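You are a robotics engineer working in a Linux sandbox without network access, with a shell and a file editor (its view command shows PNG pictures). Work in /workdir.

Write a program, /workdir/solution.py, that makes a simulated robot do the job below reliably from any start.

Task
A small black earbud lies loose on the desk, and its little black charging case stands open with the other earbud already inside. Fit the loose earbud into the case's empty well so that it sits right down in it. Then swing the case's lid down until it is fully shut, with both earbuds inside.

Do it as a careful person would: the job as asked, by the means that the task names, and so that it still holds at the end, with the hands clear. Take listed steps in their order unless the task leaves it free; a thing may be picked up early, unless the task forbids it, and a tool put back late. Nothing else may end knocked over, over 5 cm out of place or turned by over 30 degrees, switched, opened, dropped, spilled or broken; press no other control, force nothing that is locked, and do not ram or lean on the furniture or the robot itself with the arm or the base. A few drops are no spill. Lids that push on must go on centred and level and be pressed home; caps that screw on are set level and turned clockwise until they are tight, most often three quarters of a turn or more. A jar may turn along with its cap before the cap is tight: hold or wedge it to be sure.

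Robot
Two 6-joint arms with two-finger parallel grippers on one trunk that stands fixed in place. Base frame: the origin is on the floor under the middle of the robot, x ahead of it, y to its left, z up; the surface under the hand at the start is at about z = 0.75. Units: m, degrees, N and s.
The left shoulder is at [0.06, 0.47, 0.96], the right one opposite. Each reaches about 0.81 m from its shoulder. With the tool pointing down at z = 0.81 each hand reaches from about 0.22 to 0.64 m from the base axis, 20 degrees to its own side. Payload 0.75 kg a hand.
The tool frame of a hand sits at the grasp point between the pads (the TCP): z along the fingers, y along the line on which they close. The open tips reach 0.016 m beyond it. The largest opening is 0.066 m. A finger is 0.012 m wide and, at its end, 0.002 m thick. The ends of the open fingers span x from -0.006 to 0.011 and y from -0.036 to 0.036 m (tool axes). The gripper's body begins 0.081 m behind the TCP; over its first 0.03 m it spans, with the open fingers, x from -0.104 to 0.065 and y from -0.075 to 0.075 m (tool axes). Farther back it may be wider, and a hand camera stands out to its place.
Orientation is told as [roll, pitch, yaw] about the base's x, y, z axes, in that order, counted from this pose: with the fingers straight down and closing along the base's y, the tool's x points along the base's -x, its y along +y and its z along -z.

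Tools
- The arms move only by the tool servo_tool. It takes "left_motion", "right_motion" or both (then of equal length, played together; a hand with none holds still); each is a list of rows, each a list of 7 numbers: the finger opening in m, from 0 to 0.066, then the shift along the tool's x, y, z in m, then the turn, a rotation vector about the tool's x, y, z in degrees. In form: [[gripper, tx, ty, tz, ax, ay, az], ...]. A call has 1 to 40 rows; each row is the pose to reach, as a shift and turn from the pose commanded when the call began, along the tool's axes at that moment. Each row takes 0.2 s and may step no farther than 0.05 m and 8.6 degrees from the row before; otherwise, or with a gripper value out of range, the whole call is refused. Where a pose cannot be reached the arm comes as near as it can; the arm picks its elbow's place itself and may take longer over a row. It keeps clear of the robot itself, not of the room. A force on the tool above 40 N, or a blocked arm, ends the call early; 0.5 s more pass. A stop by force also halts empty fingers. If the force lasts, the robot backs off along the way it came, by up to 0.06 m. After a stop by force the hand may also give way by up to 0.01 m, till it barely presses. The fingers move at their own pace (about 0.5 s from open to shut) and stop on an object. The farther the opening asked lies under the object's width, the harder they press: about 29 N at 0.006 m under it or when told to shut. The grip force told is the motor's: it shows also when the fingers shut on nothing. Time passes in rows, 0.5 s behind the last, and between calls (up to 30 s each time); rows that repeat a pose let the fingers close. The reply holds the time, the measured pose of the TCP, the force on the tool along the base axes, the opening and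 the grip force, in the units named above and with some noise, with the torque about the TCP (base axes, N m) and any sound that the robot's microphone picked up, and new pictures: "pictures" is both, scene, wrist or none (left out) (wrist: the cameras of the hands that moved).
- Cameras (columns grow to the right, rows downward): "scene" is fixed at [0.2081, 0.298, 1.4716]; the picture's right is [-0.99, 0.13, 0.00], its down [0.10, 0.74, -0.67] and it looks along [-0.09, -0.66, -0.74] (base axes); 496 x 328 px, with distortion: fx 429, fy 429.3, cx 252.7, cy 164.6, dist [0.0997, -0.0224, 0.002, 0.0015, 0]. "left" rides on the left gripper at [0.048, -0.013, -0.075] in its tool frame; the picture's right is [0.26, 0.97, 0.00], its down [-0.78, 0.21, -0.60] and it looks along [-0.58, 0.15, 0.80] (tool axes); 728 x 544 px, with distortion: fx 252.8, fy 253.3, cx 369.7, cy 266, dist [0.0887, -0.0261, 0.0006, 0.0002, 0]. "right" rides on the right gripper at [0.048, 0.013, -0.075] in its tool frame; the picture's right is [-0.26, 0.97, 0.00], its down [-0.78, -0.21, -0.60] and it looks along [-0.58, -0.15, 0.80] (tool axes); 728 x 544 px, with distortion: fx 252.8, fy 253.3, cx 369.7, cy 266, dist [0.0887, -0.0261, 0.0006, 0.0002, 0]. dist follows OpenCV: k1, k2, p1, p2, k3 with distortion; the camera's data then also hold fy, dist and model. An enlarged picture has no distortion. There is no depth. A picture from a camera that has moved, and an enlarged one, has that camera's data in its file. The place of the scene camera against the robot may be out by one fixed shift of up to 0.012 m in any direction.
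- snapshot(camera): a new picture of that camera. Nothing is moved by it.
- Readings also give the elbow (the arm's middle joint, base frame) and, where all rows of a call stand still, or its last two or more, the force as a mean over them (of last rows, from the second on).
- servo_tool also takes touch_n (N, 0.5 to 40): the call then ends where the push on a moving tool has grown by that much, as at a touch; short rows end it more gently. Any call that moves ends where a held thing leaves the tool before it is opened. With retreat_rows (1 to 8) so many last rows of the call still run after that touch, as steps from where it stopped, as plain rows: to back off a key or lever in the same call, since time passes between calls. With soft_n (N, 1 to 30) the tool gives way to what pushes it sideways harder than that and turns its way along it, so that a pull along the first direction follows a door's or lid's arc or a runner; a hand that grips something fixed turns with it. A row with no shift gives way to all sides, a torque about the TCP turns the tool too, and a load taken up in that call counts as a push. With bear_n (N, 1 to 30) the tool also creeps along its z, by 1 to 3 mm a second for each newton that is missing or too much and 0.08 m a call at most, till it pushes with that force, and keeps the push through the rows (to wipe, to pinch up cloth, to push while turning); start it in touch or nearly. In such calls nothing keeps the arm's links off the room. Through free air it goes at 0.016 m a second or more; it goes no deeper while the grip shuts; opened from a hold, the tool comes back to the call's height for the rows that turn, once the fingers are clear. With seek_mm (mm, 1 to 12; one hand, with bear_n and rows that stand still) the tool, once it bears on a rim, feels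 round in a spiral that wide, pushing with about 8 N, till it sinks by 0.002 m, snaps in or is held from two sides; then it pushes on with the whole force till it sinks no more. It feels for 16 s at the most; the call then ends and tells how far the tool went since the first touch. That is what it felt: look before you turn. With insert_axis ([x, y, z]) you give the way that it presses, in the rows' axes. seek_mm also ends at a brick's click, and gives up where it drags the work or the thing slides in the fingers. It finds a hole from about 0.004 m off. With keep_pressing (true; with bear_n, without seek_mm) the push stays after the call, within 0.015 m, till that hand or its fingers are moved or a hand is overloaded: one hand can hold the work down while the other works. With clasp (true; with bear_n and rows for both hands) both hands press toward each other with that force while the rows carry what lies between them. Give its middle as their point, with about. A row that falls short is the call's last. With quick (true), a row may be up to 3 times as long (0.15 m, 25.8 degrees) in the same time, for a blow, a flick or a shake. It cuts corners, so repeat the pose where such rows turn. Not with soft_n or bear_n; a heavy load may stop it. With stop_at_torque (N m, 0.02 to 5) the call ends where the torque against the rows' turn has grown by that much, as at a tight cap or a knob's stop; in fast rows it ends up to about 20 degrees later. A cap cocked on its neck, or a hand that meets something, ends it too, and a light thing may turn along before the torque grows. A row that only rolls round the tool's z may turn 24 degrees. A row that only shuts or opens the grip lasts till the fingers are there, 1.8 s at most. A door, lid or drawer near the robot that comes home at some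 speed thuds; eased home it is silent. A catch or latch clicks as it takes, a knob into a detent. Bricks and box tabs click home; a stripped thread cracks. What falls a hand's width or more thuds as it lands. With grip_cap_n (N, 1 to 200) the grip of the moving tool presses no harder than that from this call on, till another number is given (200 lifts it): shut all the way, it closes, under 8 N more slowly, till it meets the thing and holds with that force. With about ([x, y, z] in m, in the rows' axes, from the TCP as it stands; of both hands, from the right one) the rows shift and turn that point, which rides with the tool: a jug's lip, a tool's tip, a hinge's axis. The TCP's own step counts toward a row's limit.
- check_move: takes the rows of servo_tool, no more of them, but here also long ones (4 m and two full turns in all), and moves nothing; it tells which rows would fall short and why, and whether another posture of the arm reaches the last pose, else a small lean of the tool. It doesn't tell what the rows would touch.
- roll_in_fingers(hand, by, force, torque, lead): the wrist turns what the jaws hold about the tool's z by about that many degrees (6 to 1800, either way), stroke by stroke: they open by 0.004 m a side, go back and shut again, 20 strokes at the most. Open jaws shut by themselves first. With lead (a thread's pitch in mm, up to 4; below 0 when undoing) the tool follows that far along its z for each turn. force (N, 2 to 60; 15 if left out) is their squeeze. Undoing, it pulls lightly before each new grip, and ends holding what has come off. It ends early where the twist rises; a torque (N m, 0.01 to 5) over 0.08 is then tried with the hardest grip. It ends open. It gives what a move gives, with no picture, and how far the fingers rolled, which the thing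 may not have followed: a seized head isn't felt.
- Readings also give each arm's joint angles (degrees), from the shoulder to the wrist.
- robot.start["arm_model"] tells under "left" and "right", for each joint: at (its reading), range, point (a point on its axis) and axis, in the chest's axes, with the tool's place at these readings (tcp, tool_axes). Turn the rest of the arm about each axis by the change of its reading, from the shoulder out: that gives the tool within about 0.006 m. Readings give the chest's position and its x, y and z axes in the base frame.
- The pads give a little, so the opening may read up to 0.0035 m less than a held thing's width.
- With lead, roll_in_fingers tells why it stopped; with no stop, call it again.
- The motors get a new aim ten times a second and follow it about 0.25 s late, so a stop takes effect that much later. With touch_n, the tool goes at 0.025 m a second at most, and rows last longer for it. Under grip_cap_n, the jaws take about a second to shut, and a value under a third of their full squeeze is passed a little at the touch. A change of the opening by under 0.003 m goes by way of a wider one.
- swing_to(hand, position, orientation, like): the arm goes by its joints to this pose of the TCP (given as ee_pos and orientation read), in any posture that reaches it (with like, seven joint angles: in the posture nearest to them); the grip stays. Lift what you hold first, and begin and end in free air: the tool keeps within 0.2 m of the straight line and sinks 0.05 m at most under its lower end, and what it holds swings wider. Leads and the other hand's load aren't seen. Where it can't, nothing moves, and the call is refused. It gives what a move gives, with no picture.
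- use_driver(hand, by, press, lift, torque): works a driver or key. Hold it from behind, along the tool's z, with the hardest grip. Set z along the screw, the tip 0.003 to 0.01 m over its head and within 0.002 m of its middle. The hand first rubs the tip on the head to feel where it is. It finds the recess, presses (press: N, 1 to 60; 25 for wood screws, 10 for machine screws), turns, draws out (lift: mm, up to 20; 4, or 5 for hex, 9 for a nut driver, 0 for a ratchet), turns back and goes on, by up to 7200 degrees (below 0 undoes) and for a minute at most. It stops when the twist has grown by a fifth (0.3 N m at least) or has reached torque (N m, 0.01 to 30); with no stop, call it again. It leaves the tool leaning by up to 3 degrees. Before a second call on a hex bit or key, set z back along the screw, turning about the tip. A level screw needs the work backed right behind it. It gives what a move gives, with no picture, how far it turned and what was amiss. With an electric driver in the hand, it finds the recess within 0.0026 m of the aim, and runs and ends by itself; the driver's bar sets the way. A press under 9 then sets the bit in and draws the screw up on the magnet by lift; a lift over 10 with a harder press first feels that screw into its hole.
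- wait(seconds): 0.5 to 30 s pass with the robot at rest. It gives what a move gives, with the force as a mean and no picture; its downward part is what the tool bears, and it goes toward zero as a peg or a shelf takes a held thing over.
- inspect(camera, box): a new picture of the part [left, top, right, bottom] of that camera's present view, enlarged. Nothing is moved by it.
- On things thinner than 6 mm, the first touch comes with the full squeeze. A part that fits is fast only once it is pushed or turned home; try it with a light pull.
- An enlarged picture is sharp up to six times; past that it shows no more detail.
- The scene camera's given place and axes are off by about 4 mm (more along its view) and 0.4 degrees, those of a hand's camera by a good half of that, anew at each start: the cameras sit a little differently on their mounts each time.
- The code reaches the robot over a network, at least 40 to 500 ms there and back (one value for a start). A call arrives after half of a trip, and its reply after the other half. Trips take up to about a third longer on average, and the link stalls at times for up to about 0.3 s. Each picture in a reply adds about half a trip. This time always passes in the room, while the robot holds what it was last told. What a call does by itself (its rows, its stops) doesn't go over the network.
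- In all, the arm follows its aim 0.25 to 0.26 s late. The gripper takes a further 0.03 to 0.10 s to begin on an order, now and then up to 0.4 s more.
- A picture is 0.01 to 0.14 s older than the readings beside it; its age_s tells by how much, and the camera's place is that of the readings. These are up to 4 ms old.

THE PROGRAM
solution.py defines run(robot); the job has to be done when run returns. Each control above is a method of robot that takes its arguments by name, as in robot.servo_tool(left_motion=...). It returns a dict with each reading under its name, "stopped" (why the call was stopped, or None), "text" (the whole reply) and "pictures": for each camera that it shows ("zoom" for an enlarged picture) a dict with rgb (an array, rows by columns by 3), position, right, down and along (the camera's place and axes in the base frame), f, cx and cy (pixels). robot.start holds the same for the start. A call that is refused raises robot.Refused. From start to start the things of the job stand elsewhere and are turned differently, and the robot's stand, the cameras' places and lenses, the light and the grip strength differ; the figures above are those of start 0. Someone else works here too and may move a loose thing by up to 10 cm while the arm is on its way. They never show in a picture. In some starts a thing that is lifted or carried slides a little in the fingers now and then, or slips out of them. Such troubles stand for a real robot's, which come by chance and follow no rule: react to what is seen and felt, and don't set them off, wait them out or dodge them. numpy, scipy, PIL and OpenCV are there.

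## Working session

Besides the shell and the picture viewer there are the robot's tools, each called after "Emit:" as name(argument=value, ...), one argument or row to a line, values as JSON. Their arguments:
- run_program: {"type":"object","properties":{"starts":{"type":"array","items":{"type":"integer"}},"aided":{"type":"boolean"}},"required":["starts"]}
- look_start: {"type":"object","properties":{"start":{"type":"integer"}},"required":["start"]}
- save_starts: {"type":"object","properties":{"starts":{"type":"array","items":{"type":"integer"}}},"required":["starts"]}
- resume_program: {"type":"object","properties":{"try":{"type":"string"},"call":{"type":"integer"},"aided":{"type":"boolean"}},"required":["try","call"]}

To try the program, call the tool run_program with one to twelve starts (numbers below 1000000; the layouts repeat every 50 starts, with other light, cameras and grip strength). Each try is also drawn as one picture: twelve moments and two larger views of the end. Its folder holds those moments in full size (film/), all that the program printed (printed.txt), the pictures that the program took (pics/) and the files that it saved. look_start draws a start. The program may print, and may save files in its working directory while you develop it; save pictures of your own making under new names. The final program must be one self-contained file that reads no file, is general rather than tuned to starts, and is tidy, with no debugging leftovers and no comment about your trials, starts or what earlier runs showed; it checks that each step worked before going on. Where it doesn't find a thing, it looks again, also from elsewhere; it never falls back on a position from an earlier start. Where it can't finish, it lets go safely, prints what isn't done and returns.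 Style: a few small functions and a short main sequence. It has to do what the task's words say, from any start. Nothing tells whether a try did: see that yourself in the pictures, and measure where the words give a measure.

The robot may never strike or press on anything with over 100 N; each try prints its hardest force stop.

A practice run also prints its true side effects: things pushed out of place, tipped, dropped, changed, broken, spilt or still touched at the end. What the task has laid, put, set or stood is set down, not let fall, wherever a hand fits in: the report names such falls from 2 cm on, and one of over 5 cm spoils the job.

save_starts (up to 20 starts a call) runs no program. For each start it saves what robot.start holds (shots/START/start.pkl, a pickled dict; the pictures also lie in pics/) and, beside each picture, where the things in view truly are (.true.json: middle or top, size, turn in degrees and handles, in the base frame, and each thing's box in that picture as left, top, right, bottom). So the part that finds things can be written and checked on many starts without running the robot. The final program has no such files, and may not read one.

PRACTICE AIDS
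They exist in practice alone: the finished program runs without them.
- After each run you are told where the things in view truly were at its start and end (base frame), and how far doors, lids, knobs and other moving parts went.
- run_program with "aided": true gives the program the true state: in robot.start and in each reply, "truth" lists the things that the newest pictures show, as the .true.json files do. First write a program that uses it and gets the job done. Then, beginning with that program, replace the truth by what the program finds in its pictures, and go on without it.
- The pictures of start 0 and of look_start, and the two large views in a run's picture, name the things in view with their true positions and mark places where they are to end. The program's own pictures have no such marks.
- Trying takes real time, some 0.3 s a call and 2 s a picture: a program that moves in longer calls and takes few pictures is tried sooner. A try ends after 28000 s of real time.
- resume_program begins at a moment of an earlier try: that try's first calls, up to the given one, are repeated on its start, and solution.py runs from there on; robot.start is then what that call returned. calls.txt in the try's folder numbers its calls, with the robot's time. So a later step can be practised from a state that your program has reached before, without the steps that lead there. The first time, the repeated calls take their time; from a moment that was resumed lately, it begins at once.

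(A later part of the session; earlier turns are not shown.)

Emit:
run_program(
  starts=[2003,2008,2017,2021,2025,2030,2034,2040,2041,2046],
  aided=false,
)

```text
start 2003: the program ran to its end; ended at 162 s after 82 calls; force stops 0; side effects: none; picture: runs/038_start2003/film.png
truly, at the start (base frame, m): left earbud middle [0.271, -0.142, 0.759], turned 60.0 degrees; left earbud well top [0.28, -0.185, 0.754], turned -88.0 degrees; earbud case lid middle [0.309, -0.2, 0.784], turned to 105.0 degrees (shut 0.0, open 105.0); keyboard right alt key middle [0.389, -0.06, 0.759], slid to -0.0 (shut 0.0, open 0.002); keyboard space key middle [0.393, 0.014, 0.759], slid to -0.0 (shut 0.0, open 0.002); keyboard menu key middle [0.387, -0.088, 0.759], slid to -0.0 (shut 0.0, open 0.002); keyboard comma key middle [0.409, -0.034, 0.759], slid to -0.0 (shut 0.0, open 0.002); keyboard m key middle [0.41, -0.015, 0.759], slid to -0.0 (shut 0.0, open 0.002); keyboard dot key middle [0.408, -0.052, 0.759], slid to -0.0 (shut 0.0, open 0.002); keyboard n key middle [0.411, 0.003, 0.759], slid to -0.0 (shut 0.0, open 0.002); keyboard slash key middle [0.407, -0.071, 0.759], slid to -0.0 (shut 0.0, open 0.002); keyboard b key middle [0.412, 0.022, 0.759], slid to -0.0 (shut 0.0, open 0.002); keyboard right control key middle [0.386, -0.116, 0.759], slid to -0.0 (shut 0.0, open 0.002); keyboard v key middle [0.413, 0.04, 0.759], slid to -0.0 (shut 0.0, open 0.002); keyboard k key middle [0.428, -0.025, 0.759], slid to -0.0 (shut 0.0, open 0.002); keyboard l key middle [0.427, -0.044, 0.759], slid to -0.0 (shut 0.0, open 0.002)
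truly, at the end (base frame, m): left earbud middle [0.278, -0.184, 0.763], turned -89.0 degrees; left earbud well top [0.279, -0.182, 0.754], turned -87.0 degrees; earbud case lid middle [0.278, -0.197, 0.777], turned to -0.0 degrees (shut 0.0, open 105.0); cord sleeve middle [0.316, 0.299, 0.758], turned -87.0 degrees; right earbud middle [0.278, -0.214, 0.763], turned -89.0 degrees; headphone lead middle [0.403, 0.303, 0.758]; earbud case middle [0.279, -0.197, 0.759], turned -89.0 degrees; keyboard control key middle [0.4, 0.134, 0.759], slid to -0.0 (shut 0.0, open 0.002); keyboard keypad dot key middle [0.379, -0.24, 0.759], slid to -0.0 (shut 0.0, open 0.002); keyboard keypad enter key middle [0.387, -0.259, 0.759], slid to -0.0 (shut 0.0, open 0.002); keyboard keypad zero key middle [0.38, -0.213, 0.759], slid to -0.0 (shut 0.0, open 0.002); keyboard shift key middle [0.418, 0.126, 0.759], slid to -0.0 (shut 0.0, open 0.002); keyboard function key middle [0.398, 0.108, 0.759], slid to -0.0 (shut 0.0, open 0.002); left monitor power button middle [0.493, -0.316, 1.101], slid to -0.0 (shut 0.0, open 0.002); keyboard keypad three key middle [0.397, -0.241, 0.759], slid to -0.0 (shut 0.0, open 0.002); keyboard caps lock key middle [0.437, 0.129, 0.759], slid to -0.0 (shut 0.0, open 0.002)
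truly, parts that move: earbud case lid turns from 0 (shut) to 105 (open) degrees: 105 at the start, -0 to 105 on the way, -0 at the end; keyboard right alt key slides from 0 (shut) to 2 (open) mm: -0 at the start, -0 to -0 on the way, -0 at the end; keyboard space key slides from 0 (shut) to 2 (open) mm: -0 at the start, -0 to -0 on the way, -0 at the end; keyboard menu key slides from 0 (shut) to 2 (open) mm: -0 at the start, -0 to -0 on the way, -0 at the end; keyboard comma key slides from 0 (shut) to 2 (open) mm: -0 at the start, -0 to -0 on the way, -0 at the end; keyboard m key slides from 0 (shut) to 2 (open) mm: -0 at the start, -0 to -0 on the way, -0 at the end; keyboard dot key slides from 0 (shut) to 2 (open) mm: -0 at the start, -0 to -0 on the way, -0 at the end; keyboard n key slides from 0 (shut) to 2 (open) mm: -0 at the start, -0 to -0 on the way, -0 at the end

start 2008: the program ran to its end; ended at 140 s after 68 calls; force stops 0; side effects: none; picture: runs/038_start2008/film.png
truly, at the start (base frame, m): left earbud middle [0.328, -0.08, 0.759], turned -92.0 degrees; left earbud well top [0.28, -0.135, 0.754], turned -88.0 degrees; earbud case lid middle [0.309, -0.15, 0.784], turned to 105.0 degrees (shut 0.0, open 105.0); keyboard right alt key middle [0.389, -0.01, 0.759], slid to -0.0 (shut 0.0, open 0.002); keyboard dot key middle [0.408, -0.002, 0.759], slid to -0.0 (shut 0.0, open 0.002); keyboard comma key middle [0.409, 0.016, 0.759], slid to -0.0 (shut 0.0, open 0.002); keyboard menu key middle [0.387, -0.038, 0.759], slid to -0.0 (shut 0.0, open 0.002); keyboard slash key middle [0.407, -0.021, 0.759], slid to -0.0 (shut 0.0, open 0.002); keyboard m key middle [0.41, 0.035, 0.759], slid to -0.0 (shut 0.0, open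 0.002); keyboard space key middle [0.393, 0.064, 0.759], slid to -0.0 (shut 0.0, open 0.002); keyboard l key middle [0.427, 0.006, 0.759], slid to -0.0 (shut 0.0, open 0.002); keyboard n key middle [0.411, 0.053, 0.759], slid to -0.0 (shut 0.0, open 0.002); keyboard semicolon key middle [0.426, -0.012, 0.759], slid to -0.0 (shut 0.0, open 0.002); keyboard k key middle [0.428, 0.025, 0.759], slid to -0.0 (shut 0.0, open 0.002); keyboard quote key middle [0.425, -0.031, 0.759], slid to -0.0 (shut 0.0, open 0.002); keyboard right control key middle [0.386, -0.066, 0.759], slid to -0.0 (shut 0.0, open 0.002)
truly, at the end (base frame, m): left earbud middle [0.274, -0.134, 0.763], turned -90.0 degrees; left earbud well top [0.274, -0.134, 0.754], turned -88.0 degrees; earbud case lid middle [0.274, -0.149, 0.777], turned to -0.0 degrees (shut 0.0, open 105.0); cord sleeve middle [0.316, 0.349, 0.758], turned -87.0 degrees; keyboard control key middle [0.4, 0.184, 0.759], slid to -0.0 (shut 0.0, open 0.002); keyboard function key middle [0.398, 0.158, 0.759], slid to -0.0 (shut 0.0, open 0.002); keyboard shift key middle [0.418, 0.176, 0.759], slid to -0.0 (shut 0.0, open 0.002); headphone lead middle [0.403, 0.353, 0.758]; earbud case middle [0.274, -0.149, 0.759], turned -90.0 degrees; keyboard alt key middle [0.397, 0.135, 0.759], slid to -0.0 (shut 0.0, open 0.002); keyboard caps lock key middle [0.437, 0.179, 0.759], slid to -0.0 (shut 0.0, open 0.002); keyboard z key middle [0.416, 0.146, 0.759], slid to -0.0 (shut 0.0, open 0.002); keyboard a key middle [0.435, 0.154, 0.759], slid to -0.0 (shut 0.0, open 0.002); keyboard tab key middle [0.455, 0.181, 0.759], slid to -0.0 (shut 0.0, open 0.002); keyboard keypad enter key middle [0.387, -0.209, 0.759], slid to -0.0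 (shut 0.0, open 0.002); keyboard x key middle [0.415, 0.127, 0.759], slid to -0.0 (shut 0.0, open 0.002)
truly, parts that move: earbud case lid turns from 0 (shut) to 105 (open) degrees: 105 at the start, -0 to 105 on the way, -0 at the end; keyboard right alt key slides from 0 (shut) to 2 (open) mm: -0 at the start, -0 to -0 on the way, -0 at the end; keyboard dot key slides from 0 (shut) to 2 (open) mm: -0 at the start, -0 to -0 on the way, -0 at the end; keyboard comma key slides from 0 (shut) to 2 (open) mm: -0 at the start, -0 to -0 on the way, -0 at the end; keyboard menu key slides from 0 (shut) to 2 (open) mm: -0 at the start, -0 to -0 on the way, -0 at the end; keyboard slash key slides from 0 (shut) to 2 (open) mm: -0 at the start, -0 to -0 on the way, -0 at the end; keyboard m key slides from 0 (shut) to 2 (open) mm: -0 at the start, -0 to -0 on the way, -0 at the end; keyboard space key slides from 0 (shut) to 2 (open) mm: -0 at the start, -0 to -0 on the way, -0 at the end

start 2017: the program ran to its end; ended at 210 s after 101 calls; force stops 0; side effects: none; picture: runs/038_start2017/film.png
truly, at the start (base frame, m): left earbud middle [0.24, -0.177, 0.759], turned -178.0 degrees; left earbud well top [0.28, -0.185, 0.754], turned -88.0 degrees; earbud case lid middle [0.309, -0.2, 0.784], turned to 105.0 degrees (shut 0.0, open 105.0); keyboard right alt key middle [0.389, -0.06, 0.759], slid to -0.0 (shut 0.0, open 0.002); keyboard space key middle [0.393, 0.014, 0.759], slid to -0.0 (shut 0.0, open 0.002); keyboard menu key middle [0.387, -0.088, 0.759], slid to -0.0 (shut 0.0, open 0.002); keyboard comma key middle [0.409, -0.034, 0.759], slid to -0.0 (shut 0.0, open 0.002); keyboard m key middle [0.41, -0.015, 0.759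], slid to -0.0 (shut 0.0, open 0.002); keyboard dot key middle [0.408, -0.052, 0.759], slid to -0.0 (shut 0.0, open 0.002); keyboard n key middle [0.411, 0.003, 0.759], slid to -0.0 (shut 0.0, open 0.002); keyboard slash key middle [0.407, -0.071, 0.759], slid to -0.0 (shut 0.0, open 0.002); keyboard b key middle [0.412, 0.022, 0.759], slid to -0.0 (shut 0.0, open 0.002); keyboard right control key middle [0.386, -0.116, 0.759], slid to -0.0 (shut 0.0, open 0.002); keyboard v key middle [0.413, 0.04, 0.759], slid to -0.0 (shut 0.0, open 0.002); keyboard k key middle [0.428, -0.025, 0.759], slid to -0.0 (shut 0.0, open 0.002); keyboard l key middle [0.427, -0.044, 0.759], slid to -0.0 (shut 0.0, open 0.002)
truly, at the end (base frame, m): left earbud middle [0.276, -0.184, 0.763], turned -90.0 degrees; left earbud well top [0.276, -0.182, 0.754], turned -88.0 degrees; earbud case lid middle [0.276, -0.197, 0.777], turned to -0.0 degrees (shut 0.0, open 105.0); cord sleeve middle [0.316, 0.299, 0.758], turned -87.0 degrees; right earbud middle [0.276, -0.212, 0.763], turned -91.0 degrees; earbud case middle [0.276, -0.197, 0.759], turned -90.0 degrees; headphone lead middle [0.403, 0.303, 0.758]; keyboard control key middle [0.4, 0.134, 0.759], slid to -0.0 (shut 0.0, open 0.002); keyboard keypad dot key middle [0.379, -0.24, 0.759], slid to -0.0 (shut 0.0, open 0.002); keyboard keypad enter key middle [0.387, -0.259, 0.759], slid to -0.0 (shut 0.0, open 0.002); keyboard keypad zero key middle [0.38, -0.213, 0.759], slid to -0.0 (shut 0.0, open 0.002); keyboard shift key middle [0.418, 0.126, 0.759], slid to -0.0 (shut 0.0, open 0.002); keyboard function key middle [0.398, 0.108, 0.759], slid to -0.0 (shut 0.0, open 0.002); keyboard keypad three key middle [0.397, -0.241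, 0.759], slid to -0.0 (shut 0.0, open 0.002); keyboard caps lock key middle [0.437, 0.129, 0.759], slid to -0.0 (shut 0.0, open 0.002); keyboard keypad two key middle [0.398, -0.223, 0.759], slid to -0.0 (shut 0.0, open 0.002)
truly, parts that move: earbud case lid turns from 0 (shut) to 105 (open) degrees: 105 at the start, -0 to 105 on the way, -0 at the end; keyboard right alt key slides from 0 (shut) to 2 (open) mm: -0 at the start, -0 to -0 on the way, -0 at the end; keyboard space key slides from 0 (shut) to 2 (open) mm: -0 at the start, -0 to -0 on the way, -0 at the end; keyboard menu key slides from 0 (shut) to 2 (open) mm: -0 at the start, -0 to -0 on the way, -0 at the end; keyboard comma key slides from 0 (shut) to 2 (open) mm: -0 at the start, -0 to -0 on the way, -0 at the end; keyboard m key slides from 0 (shut) to 2 (open) mm: -0 at the start, -0 to -0 on the way, -0 at the end; keyboard dot key slides from 0 (shut) to 2 (open) mm: -0 at the start, -0 to -0 on the way, -0 at the end; keyboard n key slides from 0 (shut) to 2 (open) mm: -0 at the start, -0 to -0 on the way, -0 at the end

start 2021: the program ran to its end; ended at 246 s after 108 calls; force stops 0; side effects: none; picture: runs/038_start2021/film.png
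truly, at the start (base frame, m): left earbud middle [0.26, -0.026, 0.759], turned -61.0 degrees; left earbud well top [0.23, -0.185, 0.754], turned -88.0 degrees; earbud case lid middle [0.259, -0.2, 0.784], turned to 105.0 degrees (shut 0.0, open 105.0); keyboard right alt key middle [0.339, -0.06, 0.759], slid to -0.0 (shut 0.0, open 0.002); keyboard space key middle [0.343, 0.014, 0.759], slid to -0.0 (shut 0.0, open 0.002); keyboard comma key middle [0.359, -0.034, 0.759], slid to -0.0 (shut 0.0, open 0.002); keyboard m key middle [0.36, -0.015, 0.759], slid to -0.0 (shut 0.0, open 0.002); keyboard dot key middle [0.358, -0.052, 0.759], slid to -0.0 (shut 0.0, open 0.002); keyboard n key middle [0.361, 0.003, 0.759], slid to -0.0 (shut 0.0, open 0.002); keyboard menu key middle [0.337, -0.088, 0.759], slid to -0.0 (shut 0.0, open 0.002); keyboard slash key middle [0.357, -0.071, 0.759], slid to -0.0 (shut 0.0, open 0.002); keyboard b key middle [0.362, 0.022, 0.759], slid to -0.0 (shut 0.0, open 0.002); keyboard k key middle [0.378, -0.025, 0.759], slid to -0.0 (shut 0.0, open 0.002); keyboard l key middle [0.377, -0.044, 0.759], slid to -0.0 (shut 0.0, open 0.002); keyboard j key middle [0.379, -0.007, 0.759], slid to -0.0 (shut 0.0, open 0.002); keyboard semicolon key middle [0.376, -0.062, 0.759], slid to -0.0 (shut 0.0, open 0.002)
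truly, at the end (base frame, m): left earbud middle [0.225, -0.185, 0.763], turned -90.0 degrees; left earbud well top [0.226, -0.184, 0.754], turned -87.0 degrees; earbud case lid middle [0.226, -0.199, 0.777], turned to -0.0 degrees (shut 0.0, open 105.0); cord sleeve middle [0.266, 0.299, 0.758], turned -87.0 degrees; headphone lead middle [0.353, 0.303, 0.758]; left monitor power button middle [0.443, -0.316, 1.101], slid to -0.0 (shut 0.0, open 0.002); earbud case middle [0.226, -0.199, 0.759], turned -89.0 degrees; keyboard keypad dot key middle [0.329, -0.24, 0.759], slid to -0.0 (shut 0.0, open 0.002); keyboard keypad enter key middle [0.337, -0.259, 0.759], slid to -0.0 (shut 0.0, open 0.002); keyboard control key middle [0.35, 0.134, 0.759], slid to -0.0 (shut 0.0, open 0.002); keyboard keypad three key middle [0.347, -0.241, 0.759], slid to -0.0 (shut 0.0, open 0.002); keyboard keypad zero key middle [0.33, -0.213, 0.759], slid to -0.0 (shut 0.0, open 0.002); keyboard keypad two key middle [0.348, -0.223, 0.759], slid to -0.0 (shut 0.0, open 0.002); keyboard shift key middle [0.368, 0.126, 0.759], slid to -0.0 (shut 0.0, open 0.002); keyboard keypad six key middle [0.366, -0.242, 0.759], slid to -0.0 (shut 0.0, open 0.002); keyboard caps lock key middle [0.387, 0.129, 0.759], slid to -0.0 (shut 0.0, open 0.002)
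truly, parts that move: earbud case lid turns from 0 (shut) to 105 (open) degrees: 105 at the start, -0 to 105 on the way, -0 at the end; keyboard right alt key slides from 0 (shut) to 2 (open) mm: -0 at the start, -0 to -0 on the way, -0 at the end; keyboard space key slides from 0 (shut) to 2 (open) mm: -0 at the start, -0 to -0 on the way, -0 at the end; keyboard comma key slides from 0 (shut) to 2 (open) mm: -0 at the start, -0 to -0 on the way, -0 at the end; keyboard m key slides from 0 (shut) to 2 (open) mm: -0 at the start, -0 to -0 on the way, -0 at the end; keyboard dot key slides from 0 (shut) to 2 (open) mm: -0 at the start, -0 to -0 on the way, -0 at the end; keyboard n key slides from 0 (shut) to 2 (open) mm: -0 at the start, -0 to -0 on the way, -0 at the end; keyboard menu key slides from 0 (shut) to 2 (open) mm: -0 at the start, -0 to -0 on the way, -0 at the end
Trouble: the earbud is not to be seen as and where it should be

start 2025: the program ran to its end; ended at 229 s after 119 calls; force stops 0; side effects: none; picture: runs/038_start2025/film.png
truly, at the start (base frame, m): left earbud middle [0.206, -0.082, 0.759], turned 130.0 degrees; left earbud well top [0.23, -0.135, 0.754], turned -88.0 degrees; earbud case lid middle [0.259, -0.15, 0.784], turned to 105.0 degrees (shut 0.0, open 105.0); left monitor power button middle [0.443, -0.266, 1.101], slid to -0.0 (shut 0.0, open 0.002); keyboard menu key middle [0.337, -0.038, 0.759], slid to -0.0 (shut 0.0, open 0.002); keyboard right control key middle [0.336, -0.066, 0.759], slid to -0.0 (shut 0.0, open 0.002); keyboard right alt key middle [0.339, -0.01, 0.759], slid to -0.0 (shut 0.0, open 0.002); keyboard left arrow key middle [0.334, -0.093, 0.759], slid to -0.0 (shut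 0.0, open 0.002); keyboard right shift key middle [0.355, -0.055, 0.759], slid to -0.0 (shut 0.0, open 0.002); keyboard slash key middle [0.357, -0.021, 0.759], slid to -0.0 (shut 0.0, open 0.002); keyboard dot key middle [0.358, -0.002, 0.759], slid to -0.0 (shut 0.0, open 0.002); keyboard down arrow key middle [0.333, -0.112, 0.759], slid to -0.0 (shut 0.0, open 0.002); keyboard enter key middle [0.373, -0.061, 0.759], slid to -0.0 (shut 0.0, open 0.002); keyboard quote key middle [0.375, -0.031, 0.759], slid to -0.0 (shut 0.0, open 0.002); keyboard comma key middle [0.359, 0.016, 0.759], slid to -0.0 (shut 0.0, open 0.002); keyboard semicolon key middle [0.376, -0.012, 0.759], slid to -0.0 (shut 0.0, open 0.002)
truly, at the end (base frame, m): left earbud middle [0.228, -0.135, 0.763], turned -89.0 degrees; left earbud well top [0.228, -0.133, 0.754], turned -88.0 degrees; earbud case lid middle [0.228, -0.148, 0.777], turned to -0.0 degrees (shut 0.0, open 105.0); keyboard control key middle [0.35, 0.184, 0.759], slid to -0.0 (shut 0.0, open 0.002); keyboard function key middle [0.348, 0.158, 0.759], slid to -0.0 (shut 0.0, open 0.002); cord sleeve middle [0.266, 0.349, 0.758], turned -87.0 degrees; headphone lead middle [0.353, 0.353, 0.758]; keyboard alt key middle [0.347, 0.135, 0.759], slid to -0.0 (shut 0.0, open 0.002); right earbud middle [0.228, -0.163, 0.763], turned -90.0 degrees; keyboard keypad enter key middle [0.337, -0.209, 0.759], slid to -0.0 (shut 0.0, open 0.002); keyboard keypad dot key middle [0.329, -0.19, 0.759], slid to -0.0 (shut 0.0, open 0.002); earbud case middle [0.228, -0.148, 0.759], turned -90.0 degrees; keyboard w key middle [0.403, 0.139, 0.759], slid to -0.0 (shut 0.0, open 0.002); keyboard keypad three key middle [0.347, -0.191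, 0.759], slid to -0.0 (shut 0.0, open 0.002); keyboard c key middle [0.364, 0.109, 0.759], slid to -0.0 (shut 0.0, open 0.002); keyboard d key middle [0.383, 0.117, 0.759], slid to -0.0 (shut 0.0, open 0.002)
truly, parts that move: earbud case lid turns from 0 (shut) to 105 (open) degrees: 105 at the start, -0 to 105 on the way, -0 at the end; left monitor power button slides from 0 (shut) to 2 (open) mm: -0 at the start, -0 to -0 on the way, -0 at the end; keyboard menu key slides from 0 (shut) to 2 (open) mm: -0 at the start, -0 to -0 on the way, -0 at the end; keyboard right control key slides from 0 (shut) to 2 (open) mm: -0 at the start, -0 to -0 on the way, -0 at the end; keyboard right alt key slides from 0 (shut) to 2 (open) mm: -0 at the start, -0 to -0 on the way, -0 at the end; keyboard left arrow key slides from 0 (shut) to 2 (open) mm: -0 at the start, -0 to -0 on the way, -0 at the end; keyboard right shift key slides from 0 (shut) to 2 (open) mm: -0 at the start, -0 to -0 on the way, -0 at the end; keyboard slash key slides from 0 (shut) to 2 (open) mm: -0 at the start, -0 to -0 on the way, -0 at the end

start 2030: the program ran to its end; ended at 138 s after 66 calls; force stops 0; side effects: none; picture: runs/038_start2030/film.png
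truly, at the start (base frame, m): left earbud middle [0.264, -0.041, 0.759], turned -58.0 degrees; left earbud well top [0.23, -0.185, 0.754], turned -88.0 degrees; earbud case lid middle [0.259, -0.2, 0.784], turned to 105.0 degrees (shut 0.0, open 105.0); keyboard right alt key middle [0.339, -0.06, 0.759], slid to -0.0 (shut 0.0, open 0.002); keyboard menu key middle [0.337, -0.088, 0.759], slid to -0.0 (shut 0.0, open 0.002); keyboard dot key middle [0.358, -0.052, 0.759], slid to -0.0 (shut 0.0, open 0.002); keyboard slash key middle [0.357, -0.071, 0.759], slid to -0.0 (shut 0.0, open 0.002); keyboard comma key middle [0.359, -0.034, 0.759], slid to -0.0 (shut 0.0, open 0.002); keyboard m key middle [0.36, -0.015, 0.759], slid to -0.0 (shut 0.0, open 0.002); keyboard right control key middle [0.336, -0.116, 0.759], slid to -0.0 (shut 0.0, open 0.002); keyboard space key middle [0.343, 0.014, 0.759], slid to -0.0 (shut 0.0, open 0.002); keyboard right shift key middle [0.355, -0.105, 0.759], slid to -0.0 (shut 0.0, open 0.002); keyboard semicolon key middle [0.376, -0.062, 0.759], slid to -0.0 (shut 0.0, open 0.002); keyboard l key middle [0.377, -0.044, 0.759], slid to -0.0 (shut 0.0, open 0.002); keyboard n key middle [0.361, 0.003, 0.759], slid to -0.0 (shut 0.0, open 0.002); keyboard quote key middle [0.375, -0.081, 0.759], slid to -0.0 (shut 0.0, open 0.002)
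truly, at the end (base frame, m): left earbud middle [0.229, -0.185, 0.763], turned -89.0 degrees; left earbud well top [0.23, -0.184, 0.754], turned -87.0 degrees; earbud case lid middle [0.23, -0.199, 0.777], turned to -0.0 degrees (shut 0.0, open 105.0); cord sleeve middle [0.266, 0.299, 0.758], turned -87.0 degrees; headphone lead middle [0.353, 0.303, 0.758]; right earbud middle [0.229, -0.214, 0.763], turned -89.0 degrees; left monitor power button middle [0.443, -0.316, 1.101], slid to -0.0 (shut 0.0, open 0.002); earbud case middle [0.23, -0.199, 0.759], turned -89.0 degrees; keyboard keypad dot key middle [0.329, -0.24, 0.759], slid to -0.0 (shut 0.0, open 0.002); keyboard keypad enter key middle [0.337, -0.259, 0.759], slid to -0.0 (shut 0.0, open 0.002); keyboard control key middle [0.35, 0.134, 0.759], slid to -0.0 (shut 0.0, open 0.002); keyboard keypad zero key middle [0.33, -0.213, 0.759], slid to -0.0 (shut 0.0, open 0.002); keyboard keypad three key middle [0.347, -0.241, 0.759], slid to -0.0 (shut 0.0, open 0.002); keyboard shift key middle [0.368, 0.126, 0.759], slid to -0.0 (shut 0.0, open 0.002); keyboard keypad two key middle [0.348, -0.223, 0.759], slid to -0.0 (shut 0.0, open 0.002); keyboard caps lock key middle [0.387, 0.129, 0.759], slid to -0.0 (shut 0.0, open 0.002)
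truly, parts that move: earbud case lid turns from 0 (shut) to 105 (open) degrees: 105 at the start, -0 to 105 on the way, -0 at the end; keyboard right alt key slides from 0 (shut) to 2 (open) mm: -0 at the start, -0 to -0 on the way, -0 at the end; keyboard menu key slides from 0 (shut) to 2 (open) mm: -0 at the start, -0 to -0 on the way, -0 at the end; keyboard dot key slides from 0 (shut) to 2 (open) mm: -0 at the start, -0 to -0 on the way, -0 at the end; keyboard slash key slides from 0 (shut) to 2 (open) mm: -0 at the start, -0 to -0 on the way, -0 at the end; keyboard comma key slides from 0 (shut) to 2 (open) mm: -0 at the start, -0 to -0 on the way, -0 at the end; keyboard m key slides from 0 (shut) to 2 (open) mm: -0 at the start, -0 to -0 on the way, -0 at the end; keyboard right control key slides from 0 (shut) to 2 (open) mm: -0 at the start, -0 to -0 on the way, -0 at the end

start 2034: the program ran to its end; ended at 210 s after 100 calls; force stops 0; side effects: none; picture: runs/038_start2034/film.png
truly, at the start (base frame, m): left earbud middle [0.254, -0.024, 0.759], turned 151.0 degrees; left earbud well top [0.23, -0.135, 0.754], turned -88.0 degrees; earbud case lid middle [0.259, -0.15, 0.784], turned to 105.0 degrees (shut 0.0, open 105.0); keyboard menu key middle [0.337, -0.038, 0.759], slid to -0.0 (shut 0.0, open 0.002); keyboard right control key middle [0.336, -0.066, 0.759], slid to -0.0 (shut 0.0, open 0.002); keyboard right alt key middle [0.339, -0.01, 0.759], slid to -0.0 (shut 0.0, open 0.002); keyboard right shift key middle [0.355, -0.055, 0.759], slid to -0.0 (shut 0.0, open 0.002); keyboard slash key middle [0.357, -0.021, 0.759], slid to -0.0 (shut 0.0, open 0.002); keyboard left arrow key middle [0.334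, -0.093, 0.759], slid to -0.0 (shut 0.0, open 0.002); keyboard dot key middle [0.358, -0.002, 0.759], slid to -0.0 (shut 0.0, open 0.002); keyboard quote key middle [0.375, -0.031, 0.759], slid to -0.0 (shut 0.0, open 0.002); keyboard down arrow key middle [0.333, -0.112, 0.759], slid to -0.0 (shut 0.0, open 0.002); keyboard enter key middle [0.373, -0.061, 0.759], slid to -0.0 (shut 0.0, open 0.002); keyboard comma key middle [0.359, 0.016, 0.759], slid to -0.0 (shut 0.0, open 0.002); keyboard semicolon key middle [0.376, -0.012, 0.759], slid to -0.0 (shut 0.0, open 0.002); keyboard l key middle [0.377, 0.006, 0.759], slid to -0.0 (shut 0.0, open 0.002)
truly, at the end (base frame, m): left earbud middle [0.227, -0.135, 0.763], turned -89.0 degrees; left earbud well top [0.227, -0.134, 0.754], turned -87.0 degrees; earbud case lid middle [0.227, -0.149, 0.777], turned to -0.0 degrees (shut 0.0, open 105.0); keyboard control key middle [0.35, 0.184, 0.759], slid to -0.0 (shut 0.0, open 0.002); keyboard shift key middle [0.368, 0.176, 0.759], slid to -0.0 (shut 0.0, open 0.002); keyboard function key middle [0.348, 0.158, 0.759], slid to -0.0 (shut 0.0, open 0.002); cord sleeve middle [0.266, 0.349, 0.758], turned -87.0 degrees; keyboard caps lock key middle [0.387, 0.179, 0.759], slid to -0.0 (shut 0.0, open 0.002); headphone lead middle [0.353, 0.353, 0.758]; keyboard z key middle [0.366, 0.146, 0.759], slid to -0.0 (shut 0.0, open 0.002); keyboard tab key middle [0.405, 0.181, 0.759], slid to -0.0 (shut 0.0, open 0.002); keyboard alt key middle [0.347, 0.135, 0.759], slid to -0.0 (shut 0.0, open 0.002); keyboard a key middle [0.385, 0.154, 0.759], slid to -0.0 (shut 0.0, open 0.002); right earbud middle [0.227, -0.163, 0.763], turned -90.0 degrees; keyboard keypad enter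 key middle [0.337, -0.209, 0.759], slid to -0.0 (shut 0.0, open 0.002); keyboard q key middle [0.404, 0.157, 0.759], slid to -0.0 (shut 0.0, open 0.002)
truly, parts that move: earbud case lid turns from 0 (shut) to 105 (open) degrees: 105 at the start, -0 to 105 on the way, -0 at the end; keyboard menu key slides from 0 (shut) to 2 (open) mm: -0 at the start, -0 to -0 on the way, -0 at the end; keyboard right control key slides from 0 (shut) to 2 (open) mm: -0 at the start, -0 to -0 on the way, -0 at the end; keyboard right alt key slides from 0 (shut) to 2 (open) mm: -0 at the start, -0 to -0 on the way, -0 at the end; keyboard right shift key slides from 0 (shut) to 2 (open) mm: -0 at the start, -0 to -0 on the way, -0 at the end; keyboard slash key slides from 0 (shut) to 2 (open) mm: -0 at the start, -0 to -0 on the way, -0 at the end; keyboard left arrow key slides from 0 (shut) to 2 (open) mm: -0 at the start, -0 to -0 on the way, -0 at the end; keyboard dot key slides from 0 (shut) to 2 (open) mm: -0 at the start, -0 to -0 on the way, -0 at the end

start 2040: the program ran to its end; ended at 125 s after 64 calls; force stops 0; side effects: none; picture: runs/038_start2040/film.png
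truly, at the start (base frame, m): left earbud middle [0.257, -0.035, 0.759], turned -105.0 degrees; left earbud well top [0.28, -0.135, 0.754], turned -88.0 degrees; earbud case lid middle [0.309, -0.15, 0.784], turned to 105.0 degrees (shut 0.0, open 105.0); keyboard right alt key middle [0.389, -0.01, 0.759], slid to -0.0 (shut 0.0, open 0.002); keyboard menu key middle [0.387, -0.038, 0.759], slid to -0.0 (shut 0.0, open 0.002); keyboard dot key middle [0.408, -0.002, 0.759], slid to -0.0 (shut 0.0, open 0.002); keyboard slash key middle [0.407, -0.021, 0.759], slid to -0.0 (shut 0.0, open 0.002); keyboard comma key middle [0.409, 0.016, 0.759], slid to -0.0 (shut 0.0, open 0.002); keyboard right control key middle [0.386, -0.066, 0.759], slid to -0.0 (shut 0.0, open 0.002); keyboard m key middle [0.41, 0.035, 0.759], slid to -0.0 (shut 0.0, open 0.002); keyboard right shift key middle [0.405, -0.055, 0.759], slid to -0.0 (shut 0.0, open 0.002); keyboard semicolon key middle [0.426, -0.012, 0.759], slid to -0.0 (shut 0.0, open 0.002); keyboard l key middle [0.427, 0.006, 0.759], slid to -0.0 (shut 0.0, open 0.002); keyboard quote key middle [0.425, -0.031, 0.759], slid to -0.0 (shut 0.0, open 0.002); keyboard space key middle [0.393, 0.064, 0.759], slid to -0.0 (shut 0.0, open 0.002); keyboard k key middle [0.428, 0.025, 0.759], slid to -0.0 (shut 0.0, open 0.002)
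truly, at the end (base frame, m): left earbud well top [0.277, -0.135, 0.754], turned -86.0 degrees; earbud case lid middle [0.277, -0.15, 0.777], turned to -0.0 degrees (shut 0.0, open 105.0); cord sleeve middle [0.316, 0.349, 0.758], turned -87.0 degrees; keyboard control key middle [0.4, 0.184, 0.759], slid to -0.0 (shut 0.0, open 0.002); keyboard function key middle [0.398, 0.158, 0.759], slid to -0.0 (shut 0.0, open 0.002); keyboard shift key middle [0.418, 0.176, 0.759], slid to -0.0 (shut 0.0, open 0.002); headphone lead middle [0.403, 0.353, 0.758]; keyboard alt key middle [0.397, 0.135, 0.759], slid to -0.0 (shut 0.0, open 0.002); keyboard caps lock key middle [0.437, 0.179, 0.759], slid to -0.0 (shut 0.0, open 0.002); earbud case middle [0.277, -0.15, 0.759], turned -88.0 degrees; keyboard z key middle [0.416, 0.146, 0.759], slid to -0.0 (shut 0.0, open 0.002); keyboard a key middle [0.435, 0.154, 0.759], slid to -0.0 (shut 0.0, open 0.002); keyboard x key middle [0.415, 0.127, 0.759], slid to -0.0 (shut 0.0, open 0.002); keyboard tab key middle [0.455, 0.181, 0.759], slid to -0.0 (shut 0.0, open 0.002); keyboard s key middle [0.434, 0.135, 0.759], slid to -0.0 (shut 0.0, open 0.002); keyboard q key middle [0.454, 0.158, 0.759], slid to -0.0 (shut 0.0, open 0.002)
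truly, parts that move: earbud case lid turns from 0 (shut) to 105 (open) degrees: 105 at the start, -0 to 105 on the way, -0 at the end; keyboard right alt key slides from 0 (shut) to 2 (open) mm: -0 at the start, -0 to -0 on the way, -0 at the end; keyboard menu key slides from 0 (shut) to 2 (open) mm: -0 at the start, -0 to -0 on the way, -0 at the end; keyboard dot key slides from 0 (shut) to 2 (open) mm: -0 at the start, -0 to -0 on the way, -0 at the end; keyboard slash key slides from 0 (shut) to 2 (open) mm: -0 at the start, -0 to -0 on the way, -0 at the end; keyboard comma key slides from 0 (shut) to 2 (open) mm: -0 at the start, -0 to -0 on the way, -0 at the end; keyboard right control key slides from 0 (shut) to 2 (open) mm: -0 at the start, -0 to -0 on the way, -0 at the end; keyboard m key slides from 0 (shut) to 2 (open) mm: -0 at the start, -0 to -0 on the way, -0 at the end

start 2041: the program ran to its end; ended at 152 s after 73 calls; force stops 0; side effects: none; picture: runs/038_start2041/film.png
truly, at the start (base frame, m): left earbud middle [0.26, -0.01, 0.759], turned -85.0 degrees; left earbud well top [0.23, -0.135, 0.754], turned -88.0 degrees; earbud case lid middle [0.259, -0.15, 0.784], turned to 105.0 degrees (shut 0.0, open 105.0); left monitor power button middle [0.443, -0.266, 1.101], slid to -0.0 (shut 0.0, open 0.002); right monitor middle [0.306, -0.529, 1.235], turned to -0.0 degrees (shut 0.0, open 14.0); left monitor middle [0.485, -0.027, 1.23], turned to -0.0 degrees (shut 0.0, open 14.0); keyboard right alt key middle [0.339, -0.01, 0.759], slid to -0.0 (shut 0.0, open 0.002); keyboard comma key middle [0.359, 0.016, 0.759], slid to -0.0 (shut 0.0, open 0.002); keyboard dot key middle [0.358, -0.002, 0.759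], slid to -0.0 (shut 0.0, open 0.002); keyboard menu key middle [0.337, -0.038, 0.759], slid to -0.0 (shut 0.0, open 0.002); keyboard m key middle [0.36, 0.035, 0.759], slid to -0.0 (shut 0.0, open 0.002); keyboard slash key middle [0.357, -0.021, 0.759], slid to -0.0 (shut 0.0, open 0.002); keyboard space key middle [0.343, 0.064, 0.759], slid to -0.0 (shut 0.0, open 0.002); keyboard n key middle [0.361, 0.053, 0.759], slid to -0.0 (shut 0.0, open 0.002); keyboard l key middle [0.377, 0.006, 0.759], slid to -0.0 (shut 0.0, open 0.002); keyboard k key middle [0.378, 0.025, 0.759], slid to -0.0 (shut 0.0, open 0.002)
truly, at the end (base frame, m): left earbud middle [0.223, -0.132, 0.763], turned -89.0 degrees; left earbud well top [0.223, -0.132, 0.754], turned -86.0 degrees; earbud case lid middle [0.223, -0.147, 0.777], turned to -0.0 degrees (shut 0.0, open 105.0); keyboard control key middle [0.35, 0.184, 0.759], slid to -0.0 (shut 0.0, open 0.002); keyboard shift key middle [0.368, 0.176, 0.759], slid to -0.0 (shut 0.0, open 0.002); keyboard function key middle [0.348, 0.158, 0.759], slid to -0.0 (shut 0.0, open 0.002); cord sleeve middle [0.266, 0.349, 0.758], turned -87.0 degrees; keyboard caps lock key middle [0.387, 0.179, 0.759], slid to -0.0 (shut 0.0, open 0.002); headphone lead middle [0.353, 0.353, 0.758]; keyboard tab key middle [0.405, 0.181, 0.759], slid to -0.0 (shut 0.0, open 0.002); keyboard keypad enter key middle [0.337, -0.209, 0.759], slid to -0.0 (shut 0.0, open 0.002); keyboard z key middle [0.366, 0.146, 0.759], slid to -0.0 (shut 0.0, open 0.002); keyboard alt key middle [0.347, 0.135, 0.759], slid to -0.0 (shut 0.0, open 0.002); keyboard a key middle [0.385, 0.154, 0.759], slid to -0.0 (shut 0.0, open 0.002); keyboard keypad dot key middle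 [0.329, -0.19, 0.759], slid to -0.0 (shut 0.0, open 0.002); keyboard backtick key middle [0.424, 0.184, 0.759], slid to -0.0 (shut 0.0, open 0.002)
truly, parts that move: earbud case lid turns from 0 (shut) to 105 (open) degrees: 105 at the start, -0 to 105 on the way, -0 at the end; left monitor power button slides from 0 (shut) to 2 (open) mm: -0 at the start, -0 to -0 on the way, -0 at the end; right monitor turns from 0 (shut) to 14 (open) degrees: -0 at the start, -0 to -0 on the way, -0 at the end; left monitor turns from 0 (shut) to 14 (open) degrees: -0 at the start, -0 to -0 on the way, -0 at the end; keyboard right alt key slides from 0 (shut) to 2 (open) mm: -0 at the start, -0 to -0 on the way, -0 at the end; keyboard comma key slides from 0 (shut) to 2 (open) mm: -0 at the start, -0 to -0 on the way, -0 at the end; keyboard dot key slides from 0 (shut) to 2 (open) mm: -0 at the start, -0 to -0 on the way, -0 at the end; keyboard menu key slides from 0 (shut) to 2 (open) mm: -0 at the start, -0 to -0 on the way, -0 at the end

start 2046: the program ran to its end; ended at 132 s after 69 calls; force stops 0; side effects: none; picture: runs/038_start2046/film.png
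truly, at the start (base frame, m): left earbud middle [0.279, 0.006, 0.759], turned -39.0 degrees; left earbud well top [0.23, -0.185, 0.754], turned -88.0 degrees; earbud case lid middle [0.259, -0.2, 0.784], turned to 105.0 degrees (shut 0.0, open 105.0); keyboard right alt key middle [0.339, -0.06, 0.759], slid to -0.0 (shut 0.0, open 0.002); keyboard space key middle [0.343, 0.014, 0.759], slid to -0.0 (shut 0.0, open 0.002); keyboard comma key middle [0.359, -0.034, 0.759], slid to -0.0 (shut 0.0, open 0.002); keyboard dot key middle [0.358, -0.052, 0.759], slid to -0.0 (shut 0.0, open 0.002); keyboard m key middle [0.36, -0.015, 0.759], slid to -0.0 (shut 0.0, open 0.002); keyboard menu key middle [0.337, -0.088, 0.759], slid to -0.0 (shut 0.0, open 0.002); keyboard slash key middle [0.357, -0.071, 0.759], slid to -0.0 (shut 0.0, open 0.002); keyboard n key middle [0.361, 0.003, 0.759], slid to -0.0 (shut 0.0, open 0.002); keyboard l key middle [0.377, -0.044, 0.759], slid to -0.0 (shut 0.0, open 0.002); keyboard k key middle [0.378, -0.025, 0.759], slid to -0.0 (shut 0.0, open 0.002); keyboard b key middle [0.362, 0.022, 0.759], slid to -0.0 (shut 0.0, open 0.002); keyboard semicolon key middle [0.376, -0.062, 0.759], slid to -0.0 (shut 0.0, open 0.002); keyboard j key middle [0.379, -0.007, 0.759], slid to -0.0 (shut 0.0, open 0.002)
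truly, at the end (base frame, m): left earbud middle [0.225, -0.183, 0.763], turned -90.0 degrees; left earbud well top [0.225, -0.182, 0.754], turned -87.0 degrees; earbud case lid middle [0.225, -0.197, 0.777], turned to -0.0 degrees (shut 0.0, open 105.0); cord sleeve middle [0.266, 0.299, 0.758], turned -87.0 degrees; right earbud middle [0.225, -0.212, 0.763], turned -91.0 degrees; headphone lead middle [0.353, 0.303, 0.758]; earbud case middle [0.225, -0.197, 0.759], turned -89.0 degrees; keyboard keypad dot key middle [0.329, -0.24, 0.759], slid to -0.0 (shut 0.0, open 0.002); keyboard keypad enter key middle [0.337, -0.259, 0.759], slid to -0.0 (shut 0.0, open 0.002); keyboard control key middle [0.35, 0.134, 0.759], slid to -0.0 (shut 0.0, open 0.002); keyboard keypad zero key middle [0.33, -0.213, 0.759], slid to -0.0 (shut 0.0, open 0.002); keyboard keypad three key middle [0.347, -0.241, 0.759], slid to -0.0 (shut 0.0, open 0.002); keyboard keypad two key middle [0.348, -0.223, 0.759], slid to -0.0 (shut 0.0, open 0.002); keyboard shift key middle [0.368, 0.126, 0.759], slid to -0.0 (shut 0.0, open 0.002); keyboard function key middle [0.348, 0.108, 0.759], slid to -0.0 (shut 0.0, open 0.002); keyboard caps lock key middle [0.387, 0.129, 0.759], slid to -0.0 (shut 0.0, open 0.002)
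truly, parts that move: earbud case lid turns from 0 (shut) to 105 (open) degrees: 105 at the start, -0 to 105 on the way, -0 at the end; keyboard right alt key slides from 0 (shut) to 2 (open) mm: -0 at the start, -0 to -0 on the way, -0 at the end; keyboard space key slides from 0 (shut) to 2 (open) mm: -0 at the start, -0 to -0 on the way, -0 at the end; keyboard comma key slides from 0 (shut) to 2 (open) mm: -0 at the start, -0 to -0 on the way, -0 at the end; keyboard dot key slides from 0 (shut) to 2 (open) mm: -0 at the start, -0 to -0 on the way, -0 at the end; keyboard m key slides from 0 (shut) to 2 (open) mm: -0 at the start, -0 to -0 on the way, -0 at the end; keyboard menu key slides from 0 (shut) to 2 (open) mm: -0 at the start, -0 to -0 on the way, -0 at the end; keyboard slash key slides from 0 (shut) to 2 (open) mm: -0 at the start, -0 to -0 on the way, -0 at the end
```

```bash
cd /workdir && ls runs/038_start2040/pics | grep png | tail -6; ls runs/038_start2021/pics | grep png | tr '\n' ' '; python3 - <<'E'
from PIL import Image
import glob
f=sorted(glob.glob('runs/038_start2040/pics/*zoom*.png'))[-4:]
ims=[Image.open(x).convert('RGB').resize((480,360)) for x in f]
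m=Image.new('RGB',(960,720))
for i,im in enumerate(ims): m.paste(im,((i%2)*480,(i//2)*360))
m.save('/tmp/m2040.png')
f=sorted(glob.glob('runs/038_start2021/pics/*zoom*.png'))[:24]
ims=[Image.open(x).convert('RGB').resize((240,180)) for x in f]
m=Image.new('RGB',(1440,720))
for i,im in enumerate(ims): m.paste(im,((i%6)*240,(i//6)*180))
m.save('/tmp/m2021.png')
E
```

```text
051_zoom.png
054_zoom.png
055_zoom.png
060_zoom.png
061_zoom.png
078_zoom.png
000_left.png 000_right.png 000_scene.png 005_zoom.png 006_zoom.png 007_zoom.png 011_zoom.png 012_zoom.png 015_zoom.png 016_zoom.png 017_zoom.png 020_zoom.png 021_zoom.png 024_zoom.png 026_zoom.png 029_zoom.png 030_zoom.png 031_zoom.png 038_zoom.png 040_zoom.png 041_zoom.png 052_zoom.png 053_zoom.png 054_zoom.png 057_zoom.png 058_zoom.png 061_zoom.png 062_zoom.png 063_zoom.png 066_zoom.png 067_zoom.png 070_zoom.png 071_zoom.png 072_zoom.png 078_zoom.png 080_zoom.png 083_zoom.png 085_zoom.png 087_zoom.png 089_zoom.png 093_zoom.png 096_zoom.png 097_zoom.png 101_zoom.png 102_zoom.png 104_zoom.png 105_zoom.png 107_zoom.png 108_zoom.png 113_zoom.png 114_zoom.png 129_zoom.png 
```

View /tmp/m2040.png

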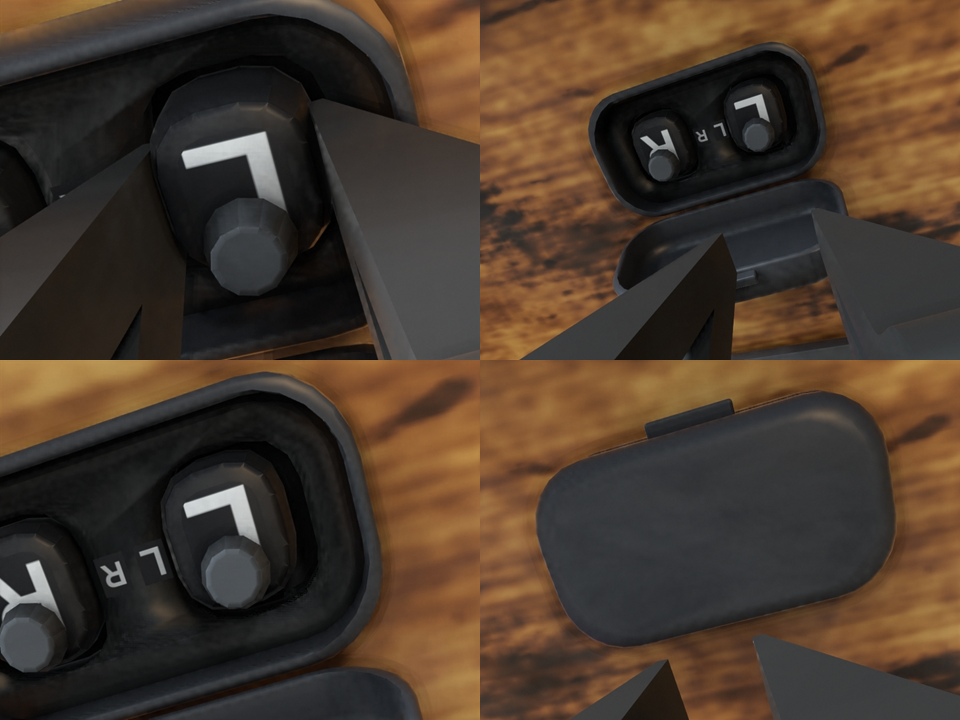

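View /tmp/m2021.png

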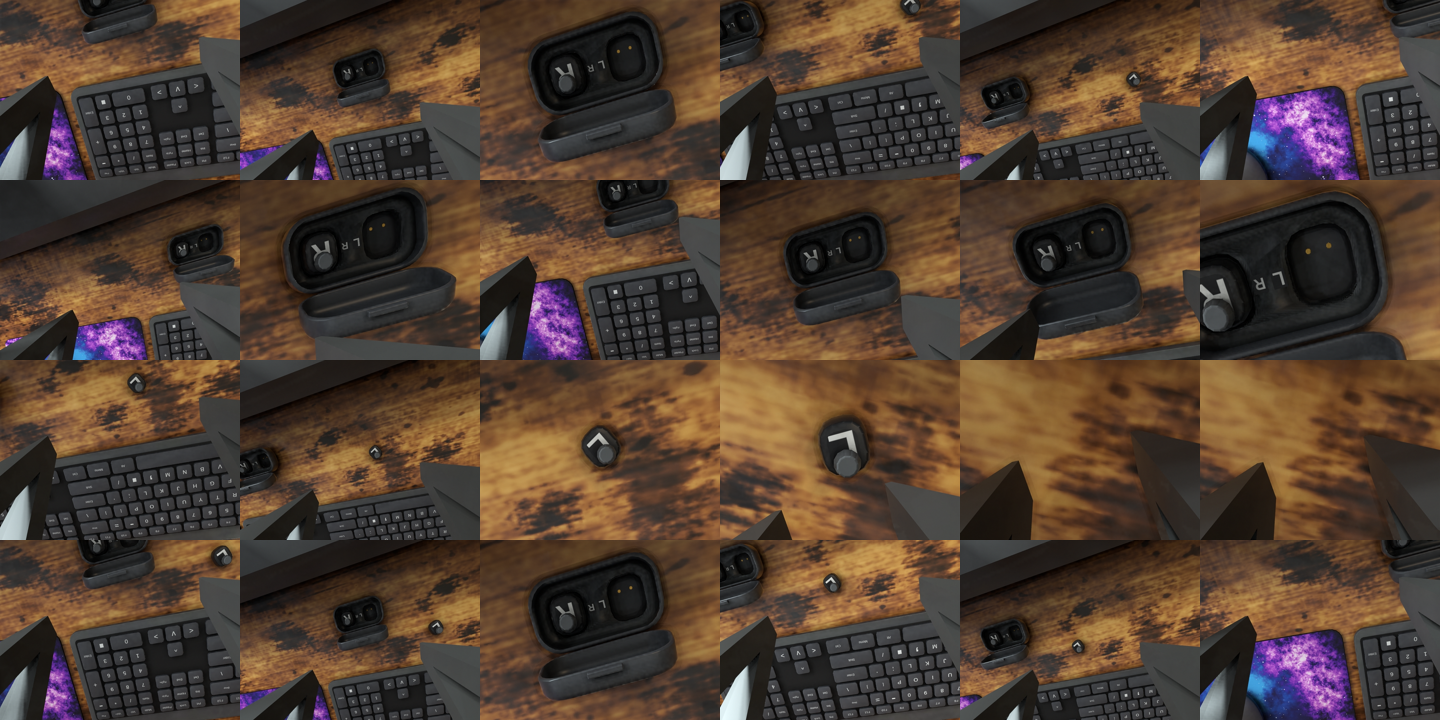

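```bash
cd /workdir && ls dev; cat runs/038_start2021/pics/007_zoom.json; echo; head -30 runs/038_start2021/calls.txt | cut -c1-200
```

```text
ba.py
base0.py
budpar.pkl
casepar.pkl
cover.py
drop.py
e1.py
e10.py
e2.py
e3.py
e4.py
e5.py
e6.py
e7.py
e8.py
e9.py
ev.sh
fail.py
far.py
final_033.py
fing.py
fit3.py
fitcase.py
fitfinger.py
fitmodel.py
held.sh
holds.py
hooks.py
kin.py
lg.sh
map.py
meas1.py
meas2.py
meas3.py
merits.py
miss.py
monit.py
mont.py
shares.py
show.py
src_023
src_029
src_030
src_033
sub.py
sv_bench.py
sv_collect.py
sv_eval.py
sv_eval2.py
t_f.py
t_fr.py
t_id.py
t_id2.py
t_id3.py
t_id4.py
t_j.py
t_multi.py
t_multi2.py
t_mv.py
t_plat.py
t_plat2.py
t_plat3.py
t_plat4.py
t_tips2.py
t_vis.py
tips.pkl
tips.py
tips2.py
vis0.py
{"position": [0.2509, -0.1777, 0.998], "right": [0.2477, 0.9661, -0.0719], "down": [0.9045, -0.2041, 0.3747], "along": [0.3473, -0.1579, -0.9243], "f": 1347.5, "cx": 383.2, "cy": 852.6, "age_s": 0.033}
1 1.1 s servo_tool
2 5.6 s servo_tool
3 9.1 s servo_tool
4 9.2 s inspect
5 10.3 s inspect
6 18.4 s inspect
7 23.8 s servo_tool
8 23.9 s inspect
9 24.8 s inspect
10 37.9 s servo_tool
11 38.0 s inspect
12 38.6 s inspect
13 49.1 s inspect
14 54.1 s servo_tool
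15 54.2 s inspect
16 54.7 s inspect
17 59.8 s servo_tool
18 59.9 s inspect
19 60.6 s inspect
20 65.5 s servo_tool
21 65.7 s inspect
22 66.2 s inspect
23 73.0 s inspect
24 74.7 s servo_tool
25 75.0 s check_move
26 76.5 s servo_tool
27 79.6 s servo_tool
28 79.8 s inspect
29 82.6 s servo_tool
30 82.7 s inspect
```

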